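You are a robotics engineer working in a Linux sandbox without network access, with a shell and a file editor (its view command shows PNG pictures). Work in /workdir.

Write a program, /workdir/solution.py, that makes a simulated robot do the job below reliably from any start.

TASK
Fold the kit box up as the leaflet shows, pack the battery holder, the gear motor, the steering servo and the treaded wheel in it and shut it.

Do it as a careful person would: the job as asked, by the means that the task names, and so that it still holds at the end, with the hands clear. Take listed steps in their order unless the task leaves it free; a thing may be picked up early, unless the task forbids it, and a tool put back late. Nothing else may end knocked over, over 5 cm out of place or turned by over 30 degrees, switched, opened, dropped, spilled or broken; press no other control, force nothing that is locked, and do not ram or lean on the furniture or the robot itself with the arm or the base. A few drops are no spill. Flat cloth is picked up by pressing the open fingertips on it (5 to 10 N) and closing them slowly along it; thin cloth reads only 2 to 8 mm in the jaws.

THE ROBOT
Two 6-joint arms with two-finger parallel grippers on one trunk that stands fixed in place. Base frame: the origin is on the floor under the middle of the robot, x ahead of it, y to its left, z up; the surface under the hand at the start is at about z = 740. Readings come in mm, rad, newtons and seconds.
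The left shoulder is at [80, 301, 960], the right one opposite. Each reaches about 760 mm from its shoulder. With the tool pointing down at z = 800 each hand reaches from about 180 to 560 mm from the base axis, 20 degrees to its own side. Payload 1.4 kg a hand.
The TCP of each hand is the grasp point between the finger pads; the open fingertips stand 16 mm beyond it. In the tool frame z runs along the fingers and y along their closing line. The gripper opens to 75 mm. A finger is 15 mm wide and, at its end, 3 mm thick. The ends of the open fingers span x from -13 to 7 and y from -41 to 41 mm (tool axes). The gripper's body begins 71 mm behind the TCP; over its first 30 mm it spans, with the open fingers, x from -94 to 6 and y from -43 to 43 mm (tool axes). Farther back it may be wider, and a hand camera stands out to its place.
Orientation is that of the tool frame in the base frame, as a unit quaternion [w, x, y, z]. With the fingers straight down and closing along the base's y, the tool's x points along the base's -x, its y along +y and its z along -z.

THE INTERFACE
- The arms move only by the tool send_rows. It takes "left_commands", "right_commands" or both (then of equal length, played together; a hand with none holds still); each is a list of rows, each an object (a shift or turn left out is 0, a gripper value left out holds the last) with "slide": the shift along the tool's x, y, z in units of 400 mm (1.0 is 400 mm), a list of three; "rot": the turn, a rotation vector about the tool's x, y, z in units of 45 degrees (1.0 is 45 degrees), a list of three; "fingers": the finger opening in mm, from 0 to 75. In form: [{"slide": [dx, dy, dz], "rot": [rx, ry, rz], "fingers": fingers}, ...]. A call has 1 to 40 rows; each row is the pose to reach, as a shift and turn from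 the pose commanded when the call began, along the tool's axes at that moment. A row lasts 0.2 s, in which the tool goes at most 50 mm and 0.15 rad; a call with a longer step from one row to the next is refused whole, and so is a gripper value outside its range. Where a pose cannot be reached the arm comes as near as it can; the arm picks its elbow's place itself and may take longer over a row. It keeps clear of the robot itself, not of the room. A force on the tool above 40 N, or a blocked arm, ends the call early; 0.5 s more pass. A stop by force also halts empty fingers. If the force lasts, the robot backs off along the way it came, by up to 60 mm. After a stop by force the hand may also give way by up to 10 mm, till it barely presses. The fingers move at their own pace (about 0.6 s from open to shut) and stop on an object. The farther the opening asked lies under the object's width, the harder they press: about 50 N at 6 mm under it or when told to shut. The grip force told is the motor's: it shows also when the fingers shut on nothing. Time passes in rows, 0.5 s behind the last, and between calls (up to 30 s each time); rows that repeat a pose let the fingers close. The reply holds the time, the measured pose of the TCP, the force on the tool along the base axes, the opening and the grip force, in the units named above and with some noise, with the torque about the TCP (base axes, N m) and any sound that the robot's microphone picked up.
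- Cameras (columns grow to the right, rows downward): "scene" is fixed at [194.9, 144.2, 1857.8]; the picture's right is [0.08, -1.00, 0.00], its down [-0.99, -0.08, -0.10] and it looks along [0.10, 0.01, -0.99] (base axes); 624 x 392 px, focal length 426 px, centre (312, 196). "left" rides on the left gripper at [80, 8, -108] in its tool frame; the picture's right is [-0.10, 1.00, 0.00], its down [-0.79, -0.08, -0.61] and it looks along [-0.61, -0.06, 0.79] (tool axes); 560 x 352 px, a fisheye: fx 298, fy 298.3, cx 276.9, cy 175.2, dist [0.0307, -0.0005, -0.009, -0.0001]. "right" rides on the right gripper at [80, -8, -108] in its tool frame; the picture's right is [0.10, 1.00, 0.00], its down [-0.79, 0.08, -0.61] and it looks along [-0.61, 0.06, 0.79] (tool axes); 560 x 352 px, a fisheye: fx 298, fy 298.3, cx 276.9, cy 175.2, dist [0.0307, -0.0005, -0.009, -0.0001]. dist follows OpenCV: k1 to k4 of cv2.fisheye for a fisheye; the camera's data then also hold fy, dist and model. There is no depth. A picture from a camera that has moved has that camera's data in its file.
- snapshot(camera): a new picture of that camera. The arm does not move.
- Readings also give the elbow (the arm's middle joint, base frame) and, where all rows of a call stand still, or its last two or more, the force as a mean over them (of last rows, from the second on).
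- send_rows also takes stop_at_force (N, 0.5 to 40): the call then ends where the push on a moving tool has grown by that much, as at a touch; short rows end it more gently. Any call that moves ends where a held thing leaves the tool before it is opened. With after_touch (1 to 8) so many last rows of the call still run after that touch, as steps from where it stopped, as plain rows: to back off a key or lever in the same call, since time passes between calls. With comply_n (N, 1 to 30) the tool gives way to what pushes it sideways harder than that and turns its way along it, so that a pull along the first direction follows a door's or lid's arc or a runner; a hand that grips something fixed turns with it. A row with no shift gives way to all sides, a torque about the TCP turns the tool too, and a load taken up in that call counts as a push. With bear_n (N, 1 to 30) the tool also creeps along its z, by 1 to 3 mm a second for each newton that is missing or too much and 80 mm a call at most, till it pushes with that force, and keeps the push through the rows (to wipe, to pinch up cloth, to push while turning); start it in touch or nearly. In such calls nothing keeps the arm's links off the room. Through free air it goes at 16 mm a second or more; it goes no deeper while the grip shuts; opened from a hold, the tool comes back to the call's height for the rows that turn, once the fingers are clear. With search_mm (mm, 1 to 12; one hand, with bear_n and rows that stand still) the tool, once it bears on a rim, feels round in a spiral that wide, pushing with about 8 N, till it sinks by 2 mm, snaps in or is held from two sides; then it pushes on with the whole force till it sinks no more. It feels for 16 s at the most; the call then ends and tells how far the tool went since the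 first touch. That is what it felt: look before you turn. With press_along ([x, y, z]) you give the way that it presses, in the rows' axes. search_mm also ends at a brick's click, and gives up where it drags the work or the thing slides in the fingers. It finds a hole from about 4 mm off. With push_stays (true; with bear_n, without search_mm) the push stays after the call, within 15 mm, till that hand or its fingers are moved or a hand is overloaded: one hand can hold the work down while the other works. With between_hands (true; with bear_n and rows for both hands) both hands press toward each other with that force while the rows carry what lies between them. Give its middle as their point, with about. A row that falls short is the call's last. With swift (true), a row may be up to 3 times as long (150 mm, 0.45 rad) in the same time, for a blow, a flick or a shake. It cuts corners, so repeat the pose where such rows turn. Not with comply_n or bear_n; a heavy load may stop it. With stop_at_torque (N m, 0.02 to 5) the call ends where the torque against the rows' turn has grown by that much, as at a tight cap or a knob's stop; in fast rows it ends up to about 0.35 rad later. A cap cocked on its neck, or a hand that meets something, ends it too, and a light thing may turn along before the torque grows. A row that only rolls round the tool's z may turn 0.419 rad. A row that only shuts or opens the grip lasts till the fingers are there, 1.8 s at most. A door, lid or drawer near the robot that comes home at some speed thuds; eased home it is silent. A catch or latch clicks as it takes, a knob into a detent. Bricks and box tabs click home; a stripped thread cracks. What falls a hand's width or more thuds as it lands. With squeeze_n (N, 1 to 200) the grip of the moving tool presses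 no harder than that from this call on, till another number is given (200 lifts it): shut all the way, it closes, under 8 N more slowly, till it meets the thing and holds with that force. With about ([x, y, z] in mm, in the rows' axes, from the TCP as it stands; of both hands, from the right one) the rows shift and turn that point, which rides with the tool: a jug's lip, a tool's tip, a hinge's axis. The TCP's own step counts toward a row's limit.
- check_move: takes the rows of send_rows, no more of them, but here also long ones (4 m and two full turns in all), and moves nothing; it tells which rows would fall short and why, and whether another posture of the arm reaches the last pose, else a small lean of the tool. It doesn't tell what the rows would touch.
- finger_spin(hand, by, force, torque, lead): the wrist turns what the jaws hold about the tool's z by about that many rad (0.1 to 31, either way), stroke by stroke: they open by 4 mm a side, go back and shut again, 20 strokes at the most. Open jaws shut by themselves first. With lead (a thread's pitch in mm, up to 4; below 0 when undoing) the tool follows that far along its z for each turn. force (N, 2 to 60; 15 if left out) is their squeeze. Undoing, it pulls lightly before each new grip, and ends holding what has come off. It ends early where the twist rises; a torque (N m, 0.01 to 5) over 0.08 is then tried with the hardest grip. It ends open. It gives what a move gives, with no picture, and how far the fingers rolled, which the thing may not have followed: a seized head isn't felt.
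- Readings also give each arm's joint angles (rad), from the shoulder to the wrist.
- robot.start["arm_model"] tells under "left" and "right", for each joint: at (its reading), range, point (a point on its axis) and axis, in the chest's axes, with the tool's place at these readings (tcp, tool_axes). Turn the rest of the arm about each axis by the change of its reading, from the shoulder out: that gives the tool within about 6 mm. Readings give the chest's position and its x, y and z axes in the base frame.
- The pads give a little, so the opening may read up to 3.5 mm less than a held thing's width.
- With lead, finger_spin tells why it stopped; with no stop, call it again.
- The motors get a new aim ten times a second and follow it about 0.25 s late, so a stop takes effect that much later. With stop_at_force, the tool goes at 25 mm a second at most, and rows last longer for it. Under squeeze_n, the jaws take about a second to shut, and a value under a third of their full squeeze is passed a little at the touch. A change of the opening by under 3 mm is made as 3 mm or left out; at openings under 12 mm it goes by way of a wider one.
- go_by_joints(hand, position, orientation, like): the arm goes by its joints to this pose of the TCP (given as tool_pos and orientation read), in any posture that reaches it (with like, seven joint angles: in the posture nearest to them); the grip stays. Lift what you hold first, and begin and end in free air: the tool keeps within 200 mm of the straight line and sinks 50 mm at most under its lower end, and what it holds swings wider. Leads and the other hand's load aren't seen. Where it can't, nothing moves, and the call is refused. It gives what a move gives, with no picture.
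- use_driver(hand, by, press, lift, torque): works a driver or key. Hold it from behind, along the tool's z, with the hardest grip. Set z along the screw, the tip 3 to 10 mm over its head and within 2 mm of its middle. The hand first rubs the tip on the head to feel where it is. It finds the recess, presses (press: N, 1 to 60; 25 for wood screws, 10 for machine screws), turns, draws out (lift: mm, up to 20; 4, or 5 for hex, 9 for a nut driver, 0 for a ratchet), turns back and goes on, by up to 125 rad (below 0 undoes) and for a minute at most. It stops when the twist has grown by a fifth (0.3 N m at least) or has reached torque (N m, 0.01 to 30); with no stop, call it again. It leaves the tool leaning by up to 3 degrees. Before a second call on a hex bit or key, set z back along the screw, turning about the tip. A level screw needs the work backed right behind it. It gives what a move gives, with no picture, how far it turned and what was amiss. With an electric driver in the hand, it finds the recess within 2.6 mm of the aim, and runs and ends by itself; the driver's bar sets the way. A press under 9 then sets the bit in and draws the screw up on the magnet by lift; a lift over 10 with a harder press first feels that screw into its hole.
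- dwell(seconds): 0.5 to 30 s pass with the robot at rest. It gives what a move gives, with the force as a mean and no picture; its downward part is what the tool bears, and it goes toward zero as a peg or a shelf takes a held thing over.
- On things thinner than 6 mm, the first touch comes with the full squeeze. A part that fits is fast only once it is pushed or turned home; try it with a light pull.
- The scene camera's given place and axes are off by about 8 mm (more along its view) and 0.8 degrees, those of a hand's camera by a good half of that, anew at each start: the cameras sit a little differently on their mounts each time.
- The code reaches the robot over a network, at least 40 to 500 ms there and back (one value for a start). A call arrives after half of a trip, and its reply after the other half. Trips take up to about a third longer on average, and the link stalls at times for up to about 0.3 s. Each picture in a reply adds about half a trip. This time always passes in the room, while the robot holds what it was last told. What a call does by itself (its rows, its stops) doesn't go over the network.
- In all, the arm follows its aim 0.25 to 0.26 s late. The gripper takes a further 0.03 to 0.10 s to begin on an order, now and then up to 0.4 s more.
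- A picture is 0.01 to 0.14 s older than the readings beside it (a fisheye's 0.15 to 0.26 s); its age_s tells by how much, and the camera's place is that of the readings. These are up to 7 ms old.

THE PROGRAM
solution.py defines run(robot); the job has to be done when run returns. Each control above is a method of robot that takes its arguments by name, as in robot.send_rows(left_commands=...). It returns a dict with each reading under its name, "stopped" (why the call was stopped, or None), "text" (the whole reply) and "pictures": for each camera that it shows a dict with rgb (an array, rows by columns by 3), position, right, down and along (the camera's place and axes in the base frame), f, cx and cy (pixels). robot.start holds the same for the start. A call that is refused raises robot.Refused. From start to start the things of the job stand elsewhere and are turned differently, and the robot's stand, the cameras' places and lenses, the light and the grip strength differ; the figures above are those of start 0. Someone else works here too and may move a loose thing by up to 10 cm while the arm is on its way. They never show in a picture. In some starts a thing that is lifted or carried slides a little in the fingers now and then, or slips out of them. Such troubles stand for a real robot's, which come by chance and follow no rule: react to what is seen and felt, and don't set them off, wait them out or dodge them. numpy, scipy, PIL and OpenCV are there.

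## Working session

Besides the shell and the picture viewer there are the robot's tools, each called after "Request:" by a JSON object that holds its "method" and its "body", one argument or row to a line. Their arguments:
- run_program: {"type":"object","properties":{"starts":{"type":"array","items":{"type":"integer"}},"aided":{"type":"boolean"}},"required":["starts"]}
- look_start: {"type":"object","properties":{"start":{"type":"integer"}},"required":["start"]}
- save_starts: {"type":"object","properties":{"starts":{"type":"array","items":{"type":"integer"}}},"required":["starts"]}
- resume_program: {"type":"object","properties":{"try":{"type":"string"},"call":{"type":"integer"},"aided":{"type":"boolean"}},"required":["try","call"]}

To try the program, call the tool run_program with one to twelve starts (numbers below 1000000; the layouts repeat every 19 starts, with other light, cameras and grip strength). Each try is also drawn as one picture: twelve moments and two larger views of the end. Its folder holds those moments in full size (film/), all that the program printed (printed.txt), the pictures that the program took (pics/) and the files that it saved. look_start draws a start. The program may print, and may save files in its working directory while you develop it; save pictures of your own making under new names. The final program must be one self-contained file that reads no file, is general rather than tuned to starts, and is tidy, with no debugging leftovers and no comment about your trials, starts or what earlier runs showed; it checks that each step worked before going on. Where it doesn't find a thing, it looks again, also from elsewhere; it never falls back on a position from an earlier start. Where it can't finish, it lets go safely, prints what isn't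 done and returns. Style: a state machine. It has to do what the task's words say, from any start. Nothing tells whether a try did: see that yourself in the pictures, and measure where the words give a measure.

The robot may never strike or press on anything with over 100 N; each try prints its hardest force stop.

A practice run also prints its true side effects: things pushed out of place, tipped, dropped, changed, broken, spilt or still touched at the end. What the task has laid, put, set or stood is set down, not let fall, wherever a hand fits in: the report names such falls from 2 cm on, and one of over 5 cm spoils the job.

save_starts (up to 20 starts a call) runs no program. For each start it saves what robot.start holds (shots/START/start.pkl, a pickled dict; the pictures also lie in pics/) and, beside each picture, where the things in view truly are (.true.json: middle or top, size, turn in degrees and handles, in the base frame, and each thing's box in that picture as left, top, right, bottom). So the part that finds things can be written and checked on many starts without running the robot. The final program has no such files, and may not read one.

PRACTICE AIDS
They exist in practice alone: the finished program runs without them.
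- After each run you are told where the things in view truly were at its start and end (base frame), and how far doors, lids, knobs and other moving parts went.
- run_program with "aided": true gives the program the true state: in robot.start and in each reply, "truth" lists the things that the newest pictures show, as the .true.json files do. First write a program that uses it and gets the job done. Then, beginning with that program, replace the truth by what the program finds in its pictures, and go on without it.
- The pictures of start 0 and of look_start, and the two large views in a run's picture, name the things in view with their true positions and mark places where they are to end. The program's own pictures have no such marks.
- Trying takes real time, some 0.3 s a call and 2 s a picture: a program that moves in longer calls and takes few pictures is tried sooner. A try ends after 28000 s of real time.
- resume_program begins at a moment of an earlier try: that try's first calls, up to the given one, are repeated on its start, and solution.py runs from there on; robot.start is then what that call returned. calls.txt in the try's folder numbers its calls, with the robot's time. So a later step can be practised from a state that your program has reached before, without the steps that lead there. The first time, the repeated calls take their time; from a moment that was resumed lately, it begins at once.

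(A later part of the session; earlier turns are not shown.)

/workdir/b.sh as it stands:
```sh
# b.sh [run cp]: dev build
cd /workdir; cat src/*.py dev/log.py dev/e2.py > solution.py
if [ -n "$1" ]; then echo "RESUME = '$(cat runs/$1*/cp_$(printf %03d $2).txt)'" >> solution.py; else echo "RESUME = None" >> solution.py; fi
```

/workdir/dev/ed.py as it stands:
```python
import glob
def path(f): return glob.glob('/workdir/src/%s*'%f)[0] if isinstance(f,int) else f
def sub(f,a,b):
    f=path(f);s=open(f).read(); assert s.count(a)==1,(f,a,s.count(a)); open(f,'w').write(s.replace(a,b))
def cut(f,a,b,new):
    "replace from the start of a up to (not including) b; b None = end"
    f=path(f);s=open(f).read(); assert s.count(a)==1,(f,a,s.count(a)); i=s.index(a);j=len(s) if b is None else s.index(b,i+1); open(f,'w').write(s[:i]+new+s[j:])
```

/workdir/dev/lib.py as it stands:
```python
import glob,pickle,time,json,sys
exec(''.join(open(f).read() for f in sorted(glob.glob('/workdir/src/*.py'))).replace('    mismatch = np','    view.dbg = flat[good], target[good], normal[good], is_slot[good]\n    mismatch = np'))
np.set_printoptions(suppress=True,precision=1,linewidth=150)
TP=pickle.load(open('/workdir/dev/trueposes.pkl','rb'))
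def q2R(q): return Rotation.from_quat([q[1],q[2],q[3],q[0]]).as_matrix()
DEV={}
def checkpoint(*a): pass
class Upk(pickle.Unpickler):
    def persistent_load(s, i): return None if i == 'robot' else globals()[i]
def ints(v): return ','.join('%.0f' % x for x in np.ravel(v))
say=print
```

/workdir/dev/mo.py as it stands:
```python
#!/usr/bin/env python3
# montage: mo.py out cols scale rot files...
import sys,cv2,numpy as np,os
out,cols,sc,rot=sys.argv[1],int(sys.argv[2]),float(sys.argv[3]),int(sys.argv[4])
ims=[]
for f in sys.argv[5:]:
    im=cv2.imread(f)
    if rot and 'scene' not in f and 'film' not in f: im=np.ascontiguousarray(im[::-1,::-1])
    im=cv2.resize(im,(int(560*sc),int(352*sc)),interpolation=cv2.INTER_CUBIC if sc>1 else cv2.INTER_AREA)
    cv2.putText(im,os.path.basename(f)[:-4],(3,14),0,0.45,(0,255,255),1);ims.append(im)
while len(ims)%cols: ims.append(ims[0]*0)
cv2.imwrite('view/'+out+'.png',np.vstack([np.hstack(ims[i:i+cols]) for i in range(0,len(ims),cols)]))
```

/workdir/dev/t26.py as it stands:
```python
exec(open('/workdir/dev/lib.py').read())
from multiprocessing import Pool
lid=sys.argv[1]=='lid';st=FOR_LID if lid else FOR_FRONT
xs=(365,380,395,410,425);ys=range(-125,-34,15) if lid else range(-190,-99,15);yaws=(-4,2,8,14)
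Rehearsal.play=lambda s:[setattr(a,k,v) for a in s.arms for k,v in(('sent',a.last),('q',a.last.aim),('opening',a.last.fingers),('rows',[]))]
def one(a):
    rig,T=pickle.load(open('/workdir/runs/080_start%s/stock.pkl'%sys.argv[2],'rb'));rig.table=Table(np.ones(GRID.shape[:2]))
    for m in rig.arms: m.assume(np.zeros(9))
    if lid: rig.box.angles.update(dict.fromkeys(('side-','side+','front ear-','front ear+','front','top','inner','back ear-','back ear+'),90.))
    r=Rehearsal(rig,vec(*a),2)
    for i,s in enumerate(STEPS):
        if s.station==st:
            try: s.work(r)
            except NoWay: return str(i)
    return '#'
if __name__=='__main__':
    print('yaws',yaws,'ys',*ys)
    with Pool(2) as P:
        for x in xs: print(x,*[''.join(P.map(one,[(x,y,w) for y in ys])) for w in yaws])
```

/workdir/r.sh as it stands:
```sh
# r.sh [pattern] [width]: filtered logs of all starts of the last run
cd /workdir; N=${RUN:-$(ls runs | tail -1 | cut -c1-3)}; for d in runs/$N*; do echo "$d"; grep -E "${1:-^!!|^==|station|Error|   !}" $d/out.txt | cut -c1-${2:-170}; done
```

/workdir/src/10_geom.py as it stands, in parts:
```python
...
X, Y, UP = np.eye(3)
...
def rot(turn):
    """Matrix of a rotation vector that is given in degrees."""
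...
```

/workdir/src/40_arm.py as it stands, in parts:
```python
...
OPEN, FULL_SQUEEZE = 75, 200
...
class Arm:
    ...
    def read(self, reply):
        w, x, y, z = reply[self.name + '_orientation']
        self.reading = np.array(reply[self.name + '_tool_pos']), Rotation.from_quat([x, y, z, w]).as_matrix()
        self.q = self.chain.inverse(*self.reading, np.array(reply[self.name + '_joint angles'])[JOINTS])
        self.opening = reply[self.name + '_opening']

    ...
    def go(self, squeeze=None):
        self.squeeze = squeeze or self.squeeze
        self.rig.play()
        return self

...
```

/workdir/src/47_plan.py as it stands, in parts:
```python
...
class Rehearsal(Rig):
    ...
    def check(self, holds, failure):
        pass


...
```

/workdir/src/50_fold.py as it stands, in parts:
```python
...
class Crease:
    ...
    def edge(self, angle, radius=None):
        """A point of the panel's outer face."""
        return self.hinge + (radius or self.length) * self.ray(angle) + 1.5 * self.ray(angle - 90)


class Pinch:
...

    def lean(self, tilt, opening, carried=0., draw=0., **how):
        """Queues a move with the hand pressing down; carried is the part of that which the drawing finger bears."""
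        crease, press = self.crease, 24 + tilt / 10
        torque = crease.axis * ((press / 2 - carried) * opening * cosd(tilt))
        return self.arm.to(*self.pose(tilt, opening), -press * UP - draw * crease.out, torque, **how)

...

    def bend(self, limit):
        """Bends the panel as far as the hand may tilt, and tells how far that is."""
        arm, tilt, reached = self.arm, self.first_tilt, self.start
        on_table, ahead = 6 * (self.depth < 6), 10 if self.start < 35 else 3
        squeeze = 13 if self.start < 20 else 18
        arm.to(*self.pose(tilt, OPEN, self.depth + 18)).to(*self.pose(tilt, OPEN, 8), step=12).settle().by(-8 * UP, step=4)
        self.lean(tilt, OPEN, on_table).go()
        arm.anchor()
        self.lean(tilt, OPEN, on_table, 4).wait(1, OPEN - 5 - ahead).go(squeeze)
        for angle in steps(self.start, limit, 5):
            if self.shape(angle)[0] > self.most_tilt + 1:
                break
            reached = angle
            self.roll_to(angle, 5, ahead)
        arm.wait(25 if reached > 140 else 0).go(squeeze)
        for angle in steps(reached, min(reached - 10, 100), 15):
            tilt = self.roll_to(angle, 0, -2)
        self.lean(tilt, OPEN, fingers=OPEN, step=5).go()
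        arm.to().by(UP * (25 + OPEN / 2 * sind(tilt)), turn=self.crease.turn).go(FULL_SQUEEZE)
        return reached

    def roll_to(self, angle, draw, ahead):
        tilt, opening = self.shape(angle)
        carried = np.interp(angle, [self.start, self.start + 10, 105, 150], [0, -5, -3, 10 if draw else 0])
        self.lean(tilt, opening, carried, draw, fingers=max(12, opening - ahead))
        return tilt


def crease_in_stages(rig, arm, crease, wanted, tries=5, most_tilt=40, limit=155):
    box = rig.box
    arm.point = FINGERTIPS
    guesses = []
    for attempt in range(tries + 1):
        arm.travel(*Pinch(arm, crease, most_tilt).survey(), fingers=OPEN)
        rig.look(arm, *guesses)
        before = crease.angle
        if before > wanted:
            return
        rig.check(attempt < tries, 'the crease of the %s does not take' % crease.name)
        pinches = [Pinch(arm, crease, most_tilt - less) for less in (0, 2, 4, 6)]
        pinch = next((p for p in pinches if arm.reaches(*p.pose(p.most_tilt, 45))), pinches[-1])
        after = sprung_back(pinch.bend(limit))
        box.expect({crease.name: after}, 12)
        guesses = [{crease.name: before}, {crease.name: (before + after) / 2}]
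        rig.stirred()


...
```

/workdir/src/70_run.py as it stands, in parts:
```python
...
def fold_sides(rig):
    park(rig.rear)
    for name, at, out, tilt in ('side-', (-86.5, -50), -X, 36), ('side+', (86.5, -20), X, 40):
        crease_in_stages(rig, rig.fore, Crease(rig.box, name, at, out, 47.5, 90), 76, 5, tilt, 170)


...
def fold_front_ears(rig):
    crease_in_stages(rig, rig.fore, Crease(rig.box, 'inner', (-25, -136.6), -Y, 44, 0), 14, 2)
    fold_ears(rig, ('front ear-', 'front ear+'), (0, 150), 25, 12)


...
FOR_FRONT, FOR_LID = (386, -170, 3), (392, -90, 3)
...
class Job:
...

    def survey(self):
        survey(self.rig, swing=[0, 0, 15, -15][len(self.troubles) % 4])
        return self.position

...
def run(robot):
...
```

Request:
{"method": "run_program", "body": {
  "starts": [22,27],
  "aided": true
}}

```text
start 22: the program ran to its end; ended at 207 s after 88 calls; force stops 1, the hardest at 44 N; side effects: kit box left side is still touched; picture: runs/082_start22/film.png
truly, at the start (base frame, mm): kit box middle [357.0, -132.0, 741.0], turned -9.0 degrees; battery holder middle [438.0, -417.0, 749.0], turned 53.0 degrees; kit box inside top [357.0, -130.0, 743.0], turned -9.0 degrees; gear motor middle [441.0, 262.0, 749.0], turned -70.0 degrees; steering servo middle [284.0, 199.0, 749.0], turned -140.0 degrees; treaded wheel middle [612.0, -343.0, 749.0], turned 178.0 degrees; kit box inner wall middle [332.0, -290.0, 741.0], turned to 0.0 degrees (shut 90.0, open 0.0); kit box left back ear middle [265.0, -11.0, 741.0], turned to 0.0 degrees (shut 90.0, open 0.0); kit box wall top middle [336.0, -263.0, 741.0], turned to -0.0 degrees (shut 90.0, open 0.0); kit box left lid wing middle [291.0, 91.0, 741.0],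 turned to 0.0 degrees (shut 90.0, open 0.0); kit box front wall middle [340.0, -236.0, 741.0], turned to -0.0 degrees (shut 90.0, open 0.0); kit box back wall middle [374.0, -27.0, 741.0], turned to -0.0 degrees (shut 90.0, open 0.0); kit box lid middle [390.0, 72.0, 741.0], turned to 0.0 degrees (shut 90.0, open 0.0); kit box left front ear middle [231.0, -220.0, 741.0], turned to -0.0 degrees (shut 90.0, open 0.0); kit box right front ear middle [449.0, -255.0, 741.0], turned to -0.0 degrees (shut 90.0, open 0.0); kit box left side middle [248.0, -114.0, 741.0], turned to 0.0 degrees (shut 90.0, open 0.0)
truly, at the end (base frame, mm): kit box middle [396.0, -151.0, 741.0], turned 2.0 degrees; battery holder middle [475.0, -413.0, 749.0], turned -16.0 degrees; kit box inside top [396.0, -149.0, 743.0], turned 2.0 degrees; gear motor middle [509.0, 328.0, 749.0], turned 3.0 degrees; steering servo middle [333.0, 388.0, 749.0], turned -162.0 degrees; treaded wheel middle [612.0, -343.0, 749.0], turned 178.0 degrees; kit box left side middle [308.0, -154.0, 766.0], turned to 87.0 degrees (shut 90.0, open 0.0); kit box left front ear middle [311.0, -261.0, 765.0], turned to -1.1 degrees (shut 90.0, open 0.0); kit box front wall middle [399.0, -257.0, 742.0], turned to 0.0 degrees (shut 90.0, open 0.0); kit box wall top middle [400.0, -284.0, 742.0], turned to 0.0 degrees (shut 90.0, open 0.0); kit box inner wall middle [401.0, -311.0, 742.0], turned to 0.0 degrees (shut 90.0, open 0.0); kit box left back ear middle [304.0, -49.0, 765.0], turned to -1.2 degrees (shut 90.0, open 0.0); kit box back wall middle [392.0, -45.0, 741.0], turned to -0.0 degrees (shut 90.0, open 0.0); kit box right side middle [506.0, -147.0, 742.0], turned to 0.0 degrees (shut 90.0, open 0.0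); kit box right front ear middle [510.0, -255.0, 742.0], turned to -0.0 degrees (shut 90.0, open 0.0); kit box right back ear middle [503.0, -42.0, 742.0], turned to 0.0 degrees (shut 90.0, open 0.0)
truly, parts that move: kit box inner wall turns from 90 (shut) to 0 (open) degrees: 0 at the start, 0 to 0 on the way, 0 at the end; kit box left back ear turns from 90 (shut) to 0 (open) degrees: 0 at the start, -1.2 to 0 on the way, -1.2 at the end; kit box wall top turns from 90 (shut) to 0 (open) degrees: -0 at the start, -0 to -0 on the way, 0 at the end; kit box left lid wing turns from 90 (shut) to 0 (open) degrees: 0 at the start, 0 to 0.1 on the way, 0.1 at the end; kit box front wall turns from 90 (shut) to 0 (open) degrees: -0 at the start, -0 to 0.1 on the way, 0 at the end; kit box back wall turns from 90 (shut) to 0 (open) degrees: -0 at the start, -0 to -0 on the way, -0 at the end; kit box lid turns from 90 (shut) to 0 (open) degrees: 0 at the start, 0 to 0 on the way, 0 at the end; kit box left front ear turns from 90 (shut) to 0 (open) degrees: -0 at the start, -1.1 to -0 on the way, -1.1 at the end

start 27: the program ran to its end; ended at 418 s after 171 calls; force stops 0; side effects: kit box is still touched; kit box front is still touched; kit box inner is still touched; picture: runs/082_start27/film.png
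truly, at the start (base frame, mm): kit box middle [416.0, -180.0, 741.0], turned -10.0 degrees; battery holder middle [605.0, -352.0, 749.0], turned -123.0 degrees; kit box inside top [416.0, -178.0, 743.0], turned -10.0 degrees; gear motor middle [567.0, 303.0, 749.0], turned 147.0 degrees; steering servo middle [572.0, 213.0, 749.0], turned 2.0 degrees; treaded wheel middle [482.0, -431.0, 749.0], turned 70.0 degrees; kit box inner wall middle [389.0, -338.0, 741.0], turned to 0.0 degrees (shut 90.0, open 0.0); kit box wall top middle [394.0, -311.0, 741.0], turned to -0.0 degrees (shut 90.0, open 0.0); kit box left front ear middle [289.0, -268.0, 741.0], turned to -0.0 degrees (shut 90.0, open 0.0); kit box front wall middle [398.0, -284.0, 741.0], turned to -0.0 degrees (shut 90.0, open 0.0); kit box lid flap middle [466.0, 118.0, 741.0], turned to 0.0 degrees (shut 90.0, open 0.0); kit box right front ear middle [507.0, -304.0, 741.0], turned to -0.0 degrees (shut 90.0, open 0.0); kit box left lid wing middle [351.0, 43.0, 741.0], turned to 0.0 degrees (shut 90.0, open 0.0)
truly, at the end (base frame, mm): kit box middle [394.0, -159.0, 741.0], turned 0.0 degrees; battery holder middle [605.0, -352.0, 749.0], turned -123.0 degrees; kit box inside top [394.0, -158.0, 743.0], turned 0.0 degrees; gear motor middle [567.0, 303.0, 749.0], turned 147.0 degrees; steering servo middle [572.0, 213.0, 749.0], turned 2.0 degrees; treaded wheel middle [482.0, -431.0, 749.0], turned 70.0 degrees; kit box wall top middle [394.0, -238.0, 792.0], turned to 38.9 degrees (shut 90.0, open 0.0); kit box inner wall middle [394.0, -214.0, 786.0], turned to 72.3 degrees (shut 90.0, open 0.0); kit box front wall middle [394.0, -240.0, 766.0], turned to 91.0 degrees (shut 90.0, open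 0.0); kit box left front ear middle [334.0, -224.0, 764.0], turned to 117.1 degrees (shut 90.0, open 0.0); kit box back wall middle [395.0, -54.0, 741.0], turned to 0.0 degrees (shut 90.0, open 0.0); kit box right front ear middle [453.0, -233.0, 768.0], turned to 99.4 degrees (shut 90.0, open 0.0); kit box left side middle [308.0, -159.0, 766.0], turned to 92.3 degrees (shut 90.0, open 0.0); kit box right side middle [483.0, -160.0, 766.0], turned to 85.2 degrees (shut 90.0, open 0.0); kit box left back ear middle [308.0, -54.0, 765.0], turned to -1.0 degrees (shut 90.0, open 0.0); kit box right back ear middle [486.0, -55.0, 765.0], turned to -6.6 degrees (shut 90.0, open 0.0)
truly, parts that move: kit box inner wall turns from 90 (shut) to 0 (open) degrees: 0 at the start, 0 to 72.3 on the way, 72.3 at the end; kit box wall top turns from 90 (shut) to 0 (open) degrees: -0 at the start, -2.3 to 86.8 on the way, 38.9 at the end; kit box left front ear turns from 90 (shut) to 0 (open) degrees: -0 at the start, -1.1 to 166.3 on the way, 117.1 at the end; kit box front wall turns from 90 (shut) to 0 (open) degrees: -0 at the start, -0.1 to 91.4 on the way, 91 at the end; kit box lid flap turns from 90 (shut) to 0 (open) degrees: 0 at the start, 0 to 0.1 on the way, 0.1 at the end; kit box right front ear turns from 90 (shut) to 0 (open) degrees: -0 at the start, -19.4 to 159.4 on the way, 99.4 at the end; kit box left lid wing turns from 90 (shut) to 0 (open) degrees: 0 at the start, 0 to 0.1 on the way, 0.1 at the end; kit box lid turns from 90 (shut) to 0 (open) degrees: 0 at the start, 0 to 1.5 on the way, 0 at the end
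```

```bash
cd /workdir; sh r.sh
```

```text
runs/082_start22
station 386,-170,3 4
== CP 58 fold_sides
   ! send_rows ['stops so far: 1, the hardest at 44 N', 'stopped in row 3 (right hand): the force on the tool passed its limit at 44 N (the readings are from after the st
!! TROUBLE fold_sides a move was cut short ['fold_sides', 'crease_in_stages', 'bend', 'go'] 
runs/082_start27
station 386,-170,3 4
== CP 25 fold_sides
station 395,-166,0 3
== CP 98 fold_front_ears
station 395,-166,0 2
== CP 129 fold_front
== CP 143 deep
!! TROUBLE fold_front the right hand is held up ['fold_front', 'roll_front', 'follow'] 
```

```bash
cd /workdir
sed -n '/CP 58/,$p' runs/082_start22/out.txt | grep -E '^[*L]|^#8[2-9]' | cut -c1-130;  sed -n '/CP 25/,$p' runs/082_start27/out.txt | grep -E '^[*L=]' | cut -c1-150 | sed 's/crease_in_stages//'
```

```text
L61 r crease_in_stages 166/1.00/2607 d1,-3,2 r0,0,-0 boxerr-3,-9,0
*67 r bend -90,-50,21 e2,1,-1 r0,0,0 F6,0,-29 o58/8 s-=51
*68 r bend -97,-50,20 e-2,3,2 r1,1,-0 F0,1,-25 o74 s-=22
L71 r crease_in_stages 154/1.00/2827 d2,0,1 r0,0,0 boxerr-4,-9,-0 s- 23~2(22)
*75 r bend -82,-50,19 e10,1,-3 r1,-2,0 F7,1,-29 o43 s-=95
*76 r bend -93,-50,21 e4,2,1 r1,-1,-0 F0,0,-28 o73 s-=47
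L79 r crease_in_stages 156/0.96/2779 d0,0,0 r0,0,0 boxerr-4,-9,-0 s- 48~2(47)
*82 r bend -89,-50,5 e5,1,-1 r0,-1,0 F4,0,-24 o67 s-=49
*84 r bend -59,-50,5 e-5,1,6 r1,2,-1 F2,1,-26 o15/14 s-=130
*85 r bend -77,-54,13 e0,0,0 r0,0,0 F1,0,-0 o19/1 box=385,-154,742,1,0 s-=90
== CP 25 fold_sides
L28 r  168/0.99/1574 d1,0,1 r0,0,0 boxerr-2,-1,1
*32 r bend -90,-50,21 e2,1,-3 r1,0,0 F6,1,-28 o54/6 box=390,-168,741,0,0 s-=46
*33 r bend -97,-50,20 e-3,2,1 r1,1,-0 F-2,1,-27 o74 s-=22
L36 r  163/1.00/1589 d-3,1,1 r0,0,-0 boxerr-3,-2,-0 s- 22~2(22)
*40 r bend -83,-50,19 e10,1,-2 r1,-3,0 F7,1,-30 o45 s-=93
*41 r bend -93,-50,22 e5,3,1 r2,-1,-0 F-3,0,-30 o73 s-=45
L44 r  174/0.99/1803 d0,0,0 r0,0,0 boxerr-2,-3,0 s- 45~2(45)
*47 r bend -90,-50,4 e7,1,0 r0,-2,0 F3,-1,-24 o67 s-=48
*49 r bend -60,-50,5 e-4,3,6 r1,1,-0 F1,1,-29 o16/13 s-=130
*50 r bend -86,-50,20 e-10,6,3 r2,2,-1 F-2,-1,-26 o73 box=401,-164,742,1,0 s-=73
L53 r  243/0.89/2777 d-14,2,-0 r0,0,-2 boxerr-3,-4,0 s- 80~6(73)
L55 r  137/0.92/4962 d-5,-3,-1 r0,0,-0 boxerr0,-3,1 s- 78~5(73)
*58 r bend 102,-20,2 e-4,0,-1 r0,1,-0 F-4,-2,-26 o69/11 box=403,-165,741,1,0
*59 r bend 88,-20,22 e-7,-1,-8 r1,2,0 F-7,1,-24 o57/7 box=401,-165,741,1,0 s+=55
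*60 r bend 96,-20,22 e-2,-2,-6 r0,1,-0 F1,1,-25 o74 box=399,-164,741,1,0 s+=24
L63 r  142/1.00/4435 d0,-1,-1 r0,0,0 boxerr2,-2,1 s- 76~4(73) s+ 26~2(24)
*67 r bend 79,-20,19 e-12,-2,-9 r0,3,-0 F-3,-1,-27 o42 s+=99
*68 r bend 91,-20,23 e-8,-3,-6 r-1,1,-0 F2,0,-28 o73 s+=48
L71 r  149/0.92/4482 d-1,0,-1 r0,0,0 boxerr3,-2,0 s+ 49~2(48)
*76 r bend 59,-20,5 e1,-4,0 r-2,-1,-0 F0,1,-27 o14/13 s+=130
*77 r bend 84,-20,21 e-1,-4,-5 r-1,0,-0 F1,1,-24 o74 s+=74
*78 r bend 84,-20,65 e-1,0,1 r0,0,0 F4,1,0 o75 box=396,-164,742,1,0
L80 r  250/0.95/4269 d3,1,-0 r0,0,1 boxerr3,-2,-0 s+ 69~2(74)
*85 r bend 52,-20,5 e5,-3,2 r-1,-2,-0 F-1,0,-26 o17/17 be+=-11 fe+=-10 s+=140
*86 r bend 76,-20,22 e5,-2,-2 r0,-1,-0 F0,0,-23 o73 be+=-2 fe+=-2 s+=82
L89 r  245/0.95/4194 d2,1,-0 r0,0,0 boxerr2,-2,1 s+ 71~2(82)
*94 r bend 52,-20,5 e2,-3,1 r-2,-1,-0 F-1,0,-27 o17/15 be+=-20 box=394,-164,741,0,0 fe+=-19 s+=145
*95 r bend 75,-20,22 e0,-3,-4 r-1,0,-0 F1,0,-25 o74 be+=-7 fe+=-6 s+=86
L98 r  212/0.87/4274 d2,0,-0 r0,0,0 boxerr2,-2,0 s+ 85~8(86)
== CP 98 fold_front_ears
L100 r  240/0.99/2443 d4,1,1 r0,0,0 boxerr1,-2,0 s+ 82~7(86)
*104 r bend -25,-134,22 e0,1,0 r0,0,-0 F1,4,-29 o59/8 inner=48 top=9
*105 r bend -25,-143,23 e0,-6,2 r-2,0,0 F-1,0,-24 o74 inner=20 top=2
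L108 r  235/1.00/2243 d1,-1,-0 r0,0,-0 boxerr-1,-3,0 s+ 81~4(86) inner 23~2(20)
L112 r turn_ear 150/0.91/2862 d0,-1,1 r0,0,0 boxerr0,-2,0 s+ 84~2(86)
*114 r turn_ear -81,-114,33 e-5,0,-0 r0,1,0 F2,1,-0 o14/1 fe-=9
*115 r turn_ear -81,-114,33 e1,0,1 r0,0,-0 F1,0,-0 o2/55 fe-=12
*118 r turn_ear -52,-75,35 e2,1,1 r0,-1,0 F-1,0,-1 o2/54 fe-=95 s-=85
*119 r turn_ear -52,-75,75 e-1,1,-0 r0,0,0 F3,1,0 o20 s-=73
L121 r turn_ear 197/0.87/4981 d-3,2,0 r0,0,0 boxerr1,-3,0 fe- 88~3(95)
*123 r turn_ear 80,-122,33 e1,-2,-6 r0,0,-0 F-5,-1,1 o14 fe+=2
*124 r turn_ear 80,-122,33 e-2,0,-5 r0,1,0 F-1,1,0 o2/54 fe+=12
*127 r turn_ear 45,-74,36 e-6,2,-2 r0,1,0 F2,-1,-0 o2/54 fe+=95 s+=83
== CP 129 fold_front
*134 r follow -20,-105,85 e-2,4,3 r1,1,-0 F-2,3,3 o75/1 front=38 inner=30 top=8
*136 r follow -20,-50,98 e0,0,0 r0,0,-0 F0,3,-0 o75 front=74
*137 r crease_top -20,-115,41 e0,-1,-1 r0,0,0 F-1,0,1 o75 front=34 inner=21 top=3
L138 r crease_top 191/0.85/1563 d2,1,0 r0,0,-0 boxerr-1,-2,0 inner 21~2(21) fe- 88~3(95) fe+ 88~3(95) front 36~2(34)
*139 r crease_top -20,-111,44 e1,-3,-2 r-1,0,-0 F-2,1,3 o14/1 front=43
*142 r crease_top -20,-111,44 e0,-2,-1 r-1,0,-0 F0,1,1 o2/54 front=50 inner=9 top=-2
*143 r crease_top -20,-104,49 e0,-5,-2 r-1,0,-0 F-4,3,-1 o2/54 front=56 top=2
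== CP 143 deep
*144 l lift_off 2,26,73 e0,2,-2 r0,0,0 F-1,1,1 o75 box=394,-159,743,0,1 front=50 inner=12 top=4
*147 r crease_top -20,-103,49 e-1,2,-3 r1,0,-0 F-3,5,-6 o2/54 front=56 inner=16 top=8
*148 r crease_top -20,-101,49 e-1,6,-1 r2,0,-0 F3,5,-11 o2/54 front=60 inner=26 top=19
*149 r crease_top -20,-103,46 e-1,4,-4 r2,0,-0 F2,5,-9 o2/54 front=50 top=54
*150 r crease_top -20,-106,43 e-1,4,-6 r2,0,-1 F1,6,-8 o2/54 front=42 top=78
*151 r crease_top -20,-109,40 e-2,9,-2 r3,-1,-1 F2,5,-12 o2/54 box=394,-158,741,0,0 fe-=103 front=45 top=87
*152 r crease_top -20,-110,41 e-1,5,-4 r1,0,-1 F-2,0,-2 o2/54 fe-=98 front=40 inner=21 top=69
*153 r crease_top -20,-111,42 e0,2,-1 r0,0,-0 F-4,-1,1 o2/54 box=394,-158,743,0,1 inner=18 top=47
*154 r crease_top -20,-95,105 e-3,1,-2 r0,0,0 F1,1,2 o25 front=34 top=45
*157 l hold_down 0,30,3 e-8,3,-3 r1,1,-0 F-1,-3,-26 o75 box=394,-159,741,0,0
L159 r roll_front 154/0.97/1180 d2,-3,0 r0,0,0 boxerr-1,-7,0 s+ 87~2(83) inner 2~6(18) fe- 88~3(98) fe+ 88~3(95) front 39~2(34) top 52~5(45)
*160 r follow -25,-59,61 e-1,6,3 r1,1,-0 F-2,4,0 o75 front=83
*161 r follow -25,-67,51 e-2,4,4 r1,0,0 F2,1,-1 o48 inner=21 top=48
*162 r follow -25,-66,42 e0,7,7 r3,0,-0 F-1,3,-6 o41 fe+=99 fe-=117 front=91 inner=29 s-=79 top=53
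*163 r follow -25,-68,32 e0,9,13 r3,0,-0 F3,3,-13 o35/8 fe-=121 inner=48 s-=88 top=52
*164 r follow -25,-68,32 e0,9,13 r2,0,-0 F1,1,-15 o35/8 s+=84 top=53
*165 r follow -25,-68,32 e0,7,12 r2,0,-0 F1,-1,-16 o35/7 s-=90
*166 r follow -25,-72,18 e0,10,25 r4,1,-0 F3,1,-27 o32/27 fe-=118 inner=71 s-=92 top=40
```

```bash
cd /workdir && dev/mo.py b 3 0.8 0 runs/082_start27/look{053,080,089,100,112,121}r.png
```

```text
(no output)
```

View /workdir/view/b.png

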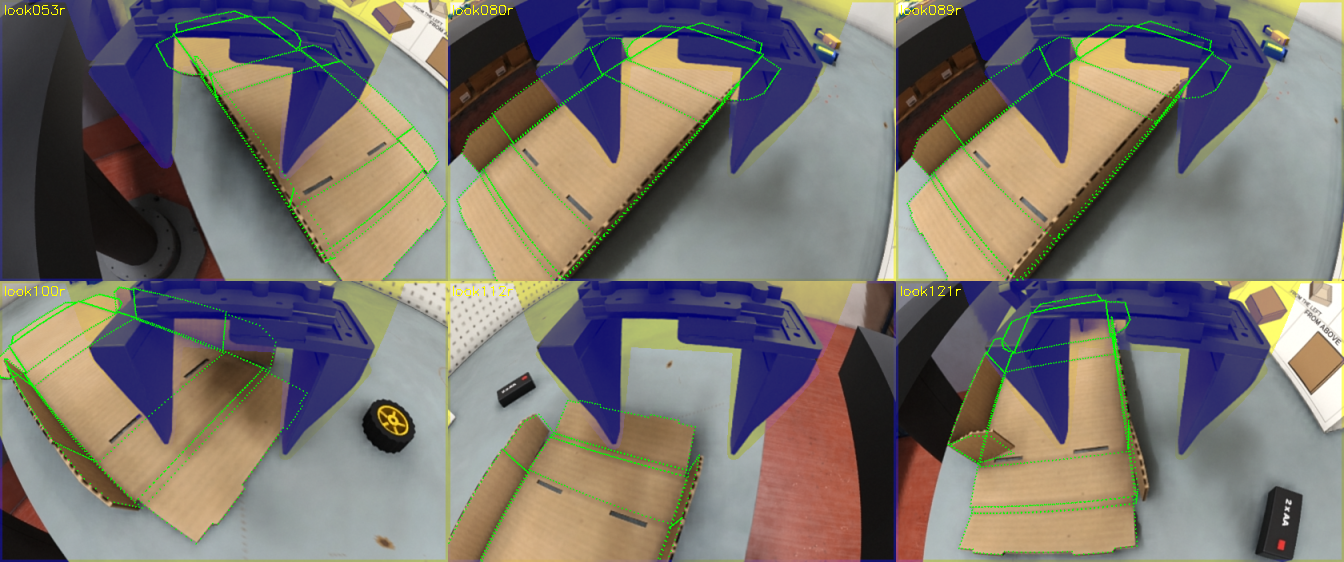

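```bash
cd /workdir && python3 - <<'E'
exec(open('dev/ed.py').read())
cut(50,"    def survey(self):","    def bend(",'''    def viewpoint(self):
        """A pose from which the panel's edge shows against the table: from outside while it is low, else from inside."""
        crease, above = self.crease, UP * (self.crease.edge(self.start)[2] + 25)
        if self.start > 60:
            return crease.hinge - crease.out * 55 + above, crease.turn
        swung = rot(np.cross(crease.turn[:, 0], crease.out) * 30) @ crease.turn
        return crease.hinge + crease.out * (crease.length - 20) + above, swung

''')
sub(50,"most_tilt).survey()","most_tilt).viewpoint()")
sub(50,"carried=0., draw=0., **how):","carried=0., draw=0., press=24., **how):")
sub(50,"crease, press = self.crease, 24 + tilt / 10","crease, press = self.crease, press + tilt / 10")
sub(50,"min(reached - 10, 100), 15):\n            tilt = self.roll_to(angle, 0, -2)\n        self.lean(tilt, OPEN, fingers=OPEN, step=5).go()",
 "min(reached - 10, 100), 6):\n            tilt = self.roll_to(angle, 0, -2)\n        self.lean(tilt, OPEN, press=18, fingers=OPEN, step=4).go()")
sub(50,"self.lean(tilt, opening, carried, draw, fingers","self.lean(tilt, opening, carried, draw, 24 if draw else 19, fingers")
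sub(50,"""        if before > wanted:
            return
        rig.check(attempt < tries, 'the crease of the %s does not take' % crease.name)
""","""        if before > wanted or attempt == tries:
            return rig.check(before > wanted - 9, 'the crease of the %s does not take' % crease.name)
""")
sub(70,"47.5, 90), 76, 5, tilt","47.5, 90), 83, 5, tilt")
sub(70,"-Y, 44, 0), 14, 2)","-Y, 44, 0), 15, 2)")
E
sh b.sh; export OMP_NUM_THREADS=1 OPENBLAS_NUM_THREADS=1; timeout 550 python3 dev/t25.py 24 27 2>&1 | cut -c1-200 | tail
```

```text
5 holder r0/0 >372,-400 h42; servo l0/0 >312,440 h45; drag | drag | holder r0/12 >34,38 h117; motor l0/12 >33,-39 h77; servo l0/12 >-39,-31 h78; wheel r45/22 >-41,29 h145; 18s
8 drag | drag | holder r0/22 >34,-34 h84; motor l0/12 >34,43 h144; servo l0/12 >-39,36 h126; wheel r-30/12 >-41,-25 h79; 17s
```

Request:
{"method": "run_program", "body": {
  "starts": [9,27],
  "aided": true
}}

```text
start 9: the program ran to its end; ended at 80 s after 44 calls; force stops 0; side effects: none; picture: runs/083_start9/film.png
truly, at the start (base frame, mm): kit box middle [418.0, -112.0, 742.0], turned 1.0 degrees; battery holder middle [367.0, -378.0, 749.0], turned 114.0 degrees; kit box inside top [418.0, -110.0, 743.0], turned 1.0 degrees; gear motor middle [481.0, 283.0, 749.0], turned 23.0 degrees; steering servo middle [623.0, 207.0, 749.0], turned 88.0 degrees; treaded wheel middle [544.0, -383.0, 749.0], turned -37.0 degrees; kit box left front ear middle [310.0, -221.0, 742.0], turned to 0.0 degrees (shut 90.0, open 0.0); kit box wall top middle [421.0, -245.0, 742.0], turned to 0.0 degrees (shut 90.0, open 0.0); kit box front wall middle [420.0, -218.0, 742.0], turned to 0.0 degrees (shut 90.0, open 0.0); kit box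 inner wall middle [422.0, -272.0, 742.0], turned to 0.0 degrees (shut 90.0, open 0.0); kit box left side middle [308.0, -114.0, 742.0], turned to -0.0 degrees (shut 90.0, open 0.0); kit box left lid wing middle [314.0, 96.0, 741.0], turned to 0.0 degrees (shut 90.0, open 0.0); kit box left back ear middle [306.0, -9.0, 742.0], turned to -0.0 degrees (shut 90.0, open 0.0); kit box lid middle [415.0, 94.0, 741.0], turned to 0.1 degrees (shut 90.0, open 0.0); kit box right front ear middle [531.0, -217.0, 742.0], turned to 0.0 degrees (shut 90.0, open 0.0); kit box back wall middle [416.0, -6.0, 742.0], turned to -0.1 degrees (shut 90.0, open 0.0)
truly, at the end (base frame, mm): kit box middle [418.0, -112.0, 742.0], turned 1.0 degrees; battery holder middle [313.0, -439.0, 749.0], turned 151.0 degrees; kit box inside top [418.0, -110.0, 743.0], turned 1.0 degrees; gear motor middle [532.0, 286.0, 749.0], turned -2.0 degrees; steering servo middle [623.0, 207.0, 749.0], turned 88.0 degrees; treaded wheel middle [544.0, -383.0, 749.0], turned -37.0 degrees; kit box right lid wing middle [515.0, 99.0, 741.0], turned to 0.0 degrees (shut 90.0, open 0.0); kit box lid flap middle [413.0, 190.0, 741.0], turned to -0.0 degrees (shut 90.0, open 0.0); kit box lid middle [415.0, 94.0, 741.0], turned to 0.1 degrees (shut 90.0, open 0.0); kit box left front ear middle [310.0, -221.0, 742.0], turned to 0.0 degrees (shut 90.0, open 0.0); kit box right back ear middle [527.0, -5.0, 742.0], turned to -0.0 degrees (shut 90.0, open 0.0); kit box inner wall middle [422.0, -272.0, 742.0], turned to 0.0 degrees (shut 90.0, open 0.0); kit box wall top middle [421.0, -245.0, 742.0], turned to 0.0 degrees (shut 90.0, open 0.0); kit box front wall middle [420.0, -218.0, 742.0], turned to 0.0 degrees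 (shut 90.0, open 0.0); kit box left side middle [308.0, -114.0, 742.0], turned to -0.0 degrees (shut 90.0, open 0.0); kit box back wall middle [416.0, -6.0, 742.0], turned to -0.1 degrees (shut 90.0, open 0.0)
truly, parts that move: kit box left front ear turns from 90 (shut) to 0 (open) degrees: 0 at the start, 0 to 0 on the way, 0 at the end; kit box wall top turns from 90 (shut) to 0 (open) degrees: 0 at the start, 0 to 0 on the way, 0 at the end; kit box front wall turns from 90 (shut) to 0 (open) degrees: 0 at the start, 0 to 0 on the way, 0 at the end; kit box inner wall turns from 90 (shut) to 0 (open) degrees: 0 at the start, 0 to 0 on the way, 0 at the end; kit box left side turns from 90 (shut) to 0 (open) degrees: -0 at the start, -0 to -0 on the way, -0 at the end; kit box left lid wing turns from 90 (shut) to 0 (open) degrees: 0 at the start, 0 to 0 on the way, 0 at the end; kit box left back ear turns from 90 (shut) to 0 (open) degrees: -0 at the start, -0 to -0 on the way, -0 at the end; kit box lid turns from 90 (shut) to 0 (open) degrees: 0.1 at the start, 0.1 to 0.1 on the way, 0.1 at the end

start 27: the program ran to its end; ended at 422 s after 173 calls; force stops 1, the hardest at 40 N; side effects: kit box is still touched; kit box front is still touched; kit box roll is still touched; kit box left front ear is still touched; kit box inner is still touched; picture: runs/083_start27/film.png
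truly, at the start (base frame, mm): kit box middle [416.0, -180.0, 741.0], turned -10.0 degrees; battery holder middle [605.0, -352.0, 749.0], turned -123.0 degrees; kit box inside top [416.0, -178.0, 743.0], turned -10.0 degrees; gear motor middle [567.0, 303.0, 749.0], turned 147.0 degrees; steering servo middle [572.0, 213.0, 749.0], turned 2.0 degrees; treaded wheel middle [482.0, -431.0, 749.0], turned 70.0 degrees; kit box inner wall middle [389.0, -338.0, 741.0], turned to 0.0 degrees (shut 90.0, open 0.0); kit box wall top middle [394.0, -311.0, 741.0], turned to -0.0 degrees (shut 90.0, open 0.0); kit box left front ear middle [289.0, -268.0, 741.0], turned to -0.0 degrees (shut 90.0, open 0.0); kit box front wall middle [398.0, -284.0, 741.0], turned to -0.0 degrees (shut 90.0, open 0.0); kit box lid flap middle [466.0, 118.0, 741.0], turned to 0.0 degrees (shut 90.0, open 0.0); kit box right front ear middle [507.0, -304.0, 741.0], turned to -0.0 degrees (shut 90.0, open 0.0); kit box left lid wing middle [351.0, 43.0, 741.0], turned to 0.0 degrees (shut 90.0, open 0.0)
truly, at the end (base frame, mm): kit box middle [384.0, -160.0, 743.0], turned -1.0 degrees; battery holder middle [605.0, -352.0, 749.0], turned -123.0 degrees; kit box inside top [384.0, -158.0, 745.0], turned -1.0 degrees; gear motor middle [567.0, 303.0, 749.0], turned 147.0 degrees; steering servo middle [572.0, 213.0, 749.0], turned 2.0 degrees; treaded wheel middle [482.0, -431.0, 749.0], turned 70.0 degrees; kit box wall top middle [382.0, -240.0, 797.0], turned to 7.0 degrees (shut 90.0, open 0.0); kit box front wall middle [382.0, -241.0, 769.0], turned to 90.4 degrees (shut 90.0, open 0.0); kit box left front ear middle [325.0, -237.0, 769.0], turned to 89.7 degrees (shut 90.0,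 open 0.0); kit box inner wall middle [382.0, -233.0, 823.0], turned to 6.2 degrees (shut 90.0, open 0.0); kit box back wall middle [386.0, -54.0, 741.0], turned to 1.3 degrees (shut 90.0, open 0.0); kit box right front ear middle [440.0, -236.0, 770.0], turned to 96.2 degrees (shut 90.0, open 0.0); kit box left side middle [297.0, -158.0, 768.0], turned to 89.9 degrees (shut 90.0, open 0.0); kit box right side middle [471.0, -161.0, 767.0], turned to 87.5 degrees (shut 90.0, open 0.0); kit box right back ear middle [478.0, -57.0, 765.0], turned to -10.8 degrees (shut 90.0, open 0.0); kit box left back ear middle [285.0, -56.0, 765.0], turned to -31.6 degrees (shut 90.0, open 0.0)
truly, parts that move: kit box inner wall turns from 90 (shut) to 0 (open) degrees: 0 at the start, -0.2 to 103.7 on the way, 6.2 at the end; kit box wall top turns from 90 (shut) to 0 (open) degrees: -0 at the start, -3.3 to 73.5 on the way, 7 at the end; kit box left front ear turns from 90 (shut) to 0 (open) degrees: -0 at the start, -54.9 to 166.7 on the way, 89.7 at the end; kit box front wall turns from 90 (shut) to 0 (open) degrees: -0 at the start, -0.1 to 90.4 on the way, 90.4 at the end; kit box lid flap turns from 90 (shut) to 0 (open) degrees: 0 at the start, 0 to 0.1 on the way, 0.1 at the end; kit box right front ear turns from 90 (shut) to 0 (open) degrees: -0 at the start, -27.1 to 162.2 on the way, 96.2 at the end; kit box left lid wing turns from 90 (shut) to 0 (open) degrees: 0 at the start, 0 to 0.1 on the way, 0.1 at the end; kit box lid turns from 90 (shut) to 0 (open) degrees: 0 at the start, 0 to 1.2 on the way, 0 at the end
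```

```bash
cd /workdir; sh r.sh
```

```text
runs/083_start27
station 386,-170,3 4
== CP 25 fold_sides
station 382,-167,-1 3
== CP 100 fold_front_ears
station 383,-171,-2 2
== CP 132 fold_front
== CP 146 deep
   ! send_rows ['stops so far: 1, the hardest at 40 N', 'stopped in row 3 (left hand): the force on the tool passed its limit at 40 N (the readings are from after the sto
!! TROUBLE fold_front a move was cut short ['fold_front', 'roll_front', 'go', 'dplay'] 
runs/083_start9
station 386,-170,3 4
!! TROUBLE fold_sides a pose is out of reach ['bring_to_station', 'lay_aside', 'move_part', 'pick_up'] 
```

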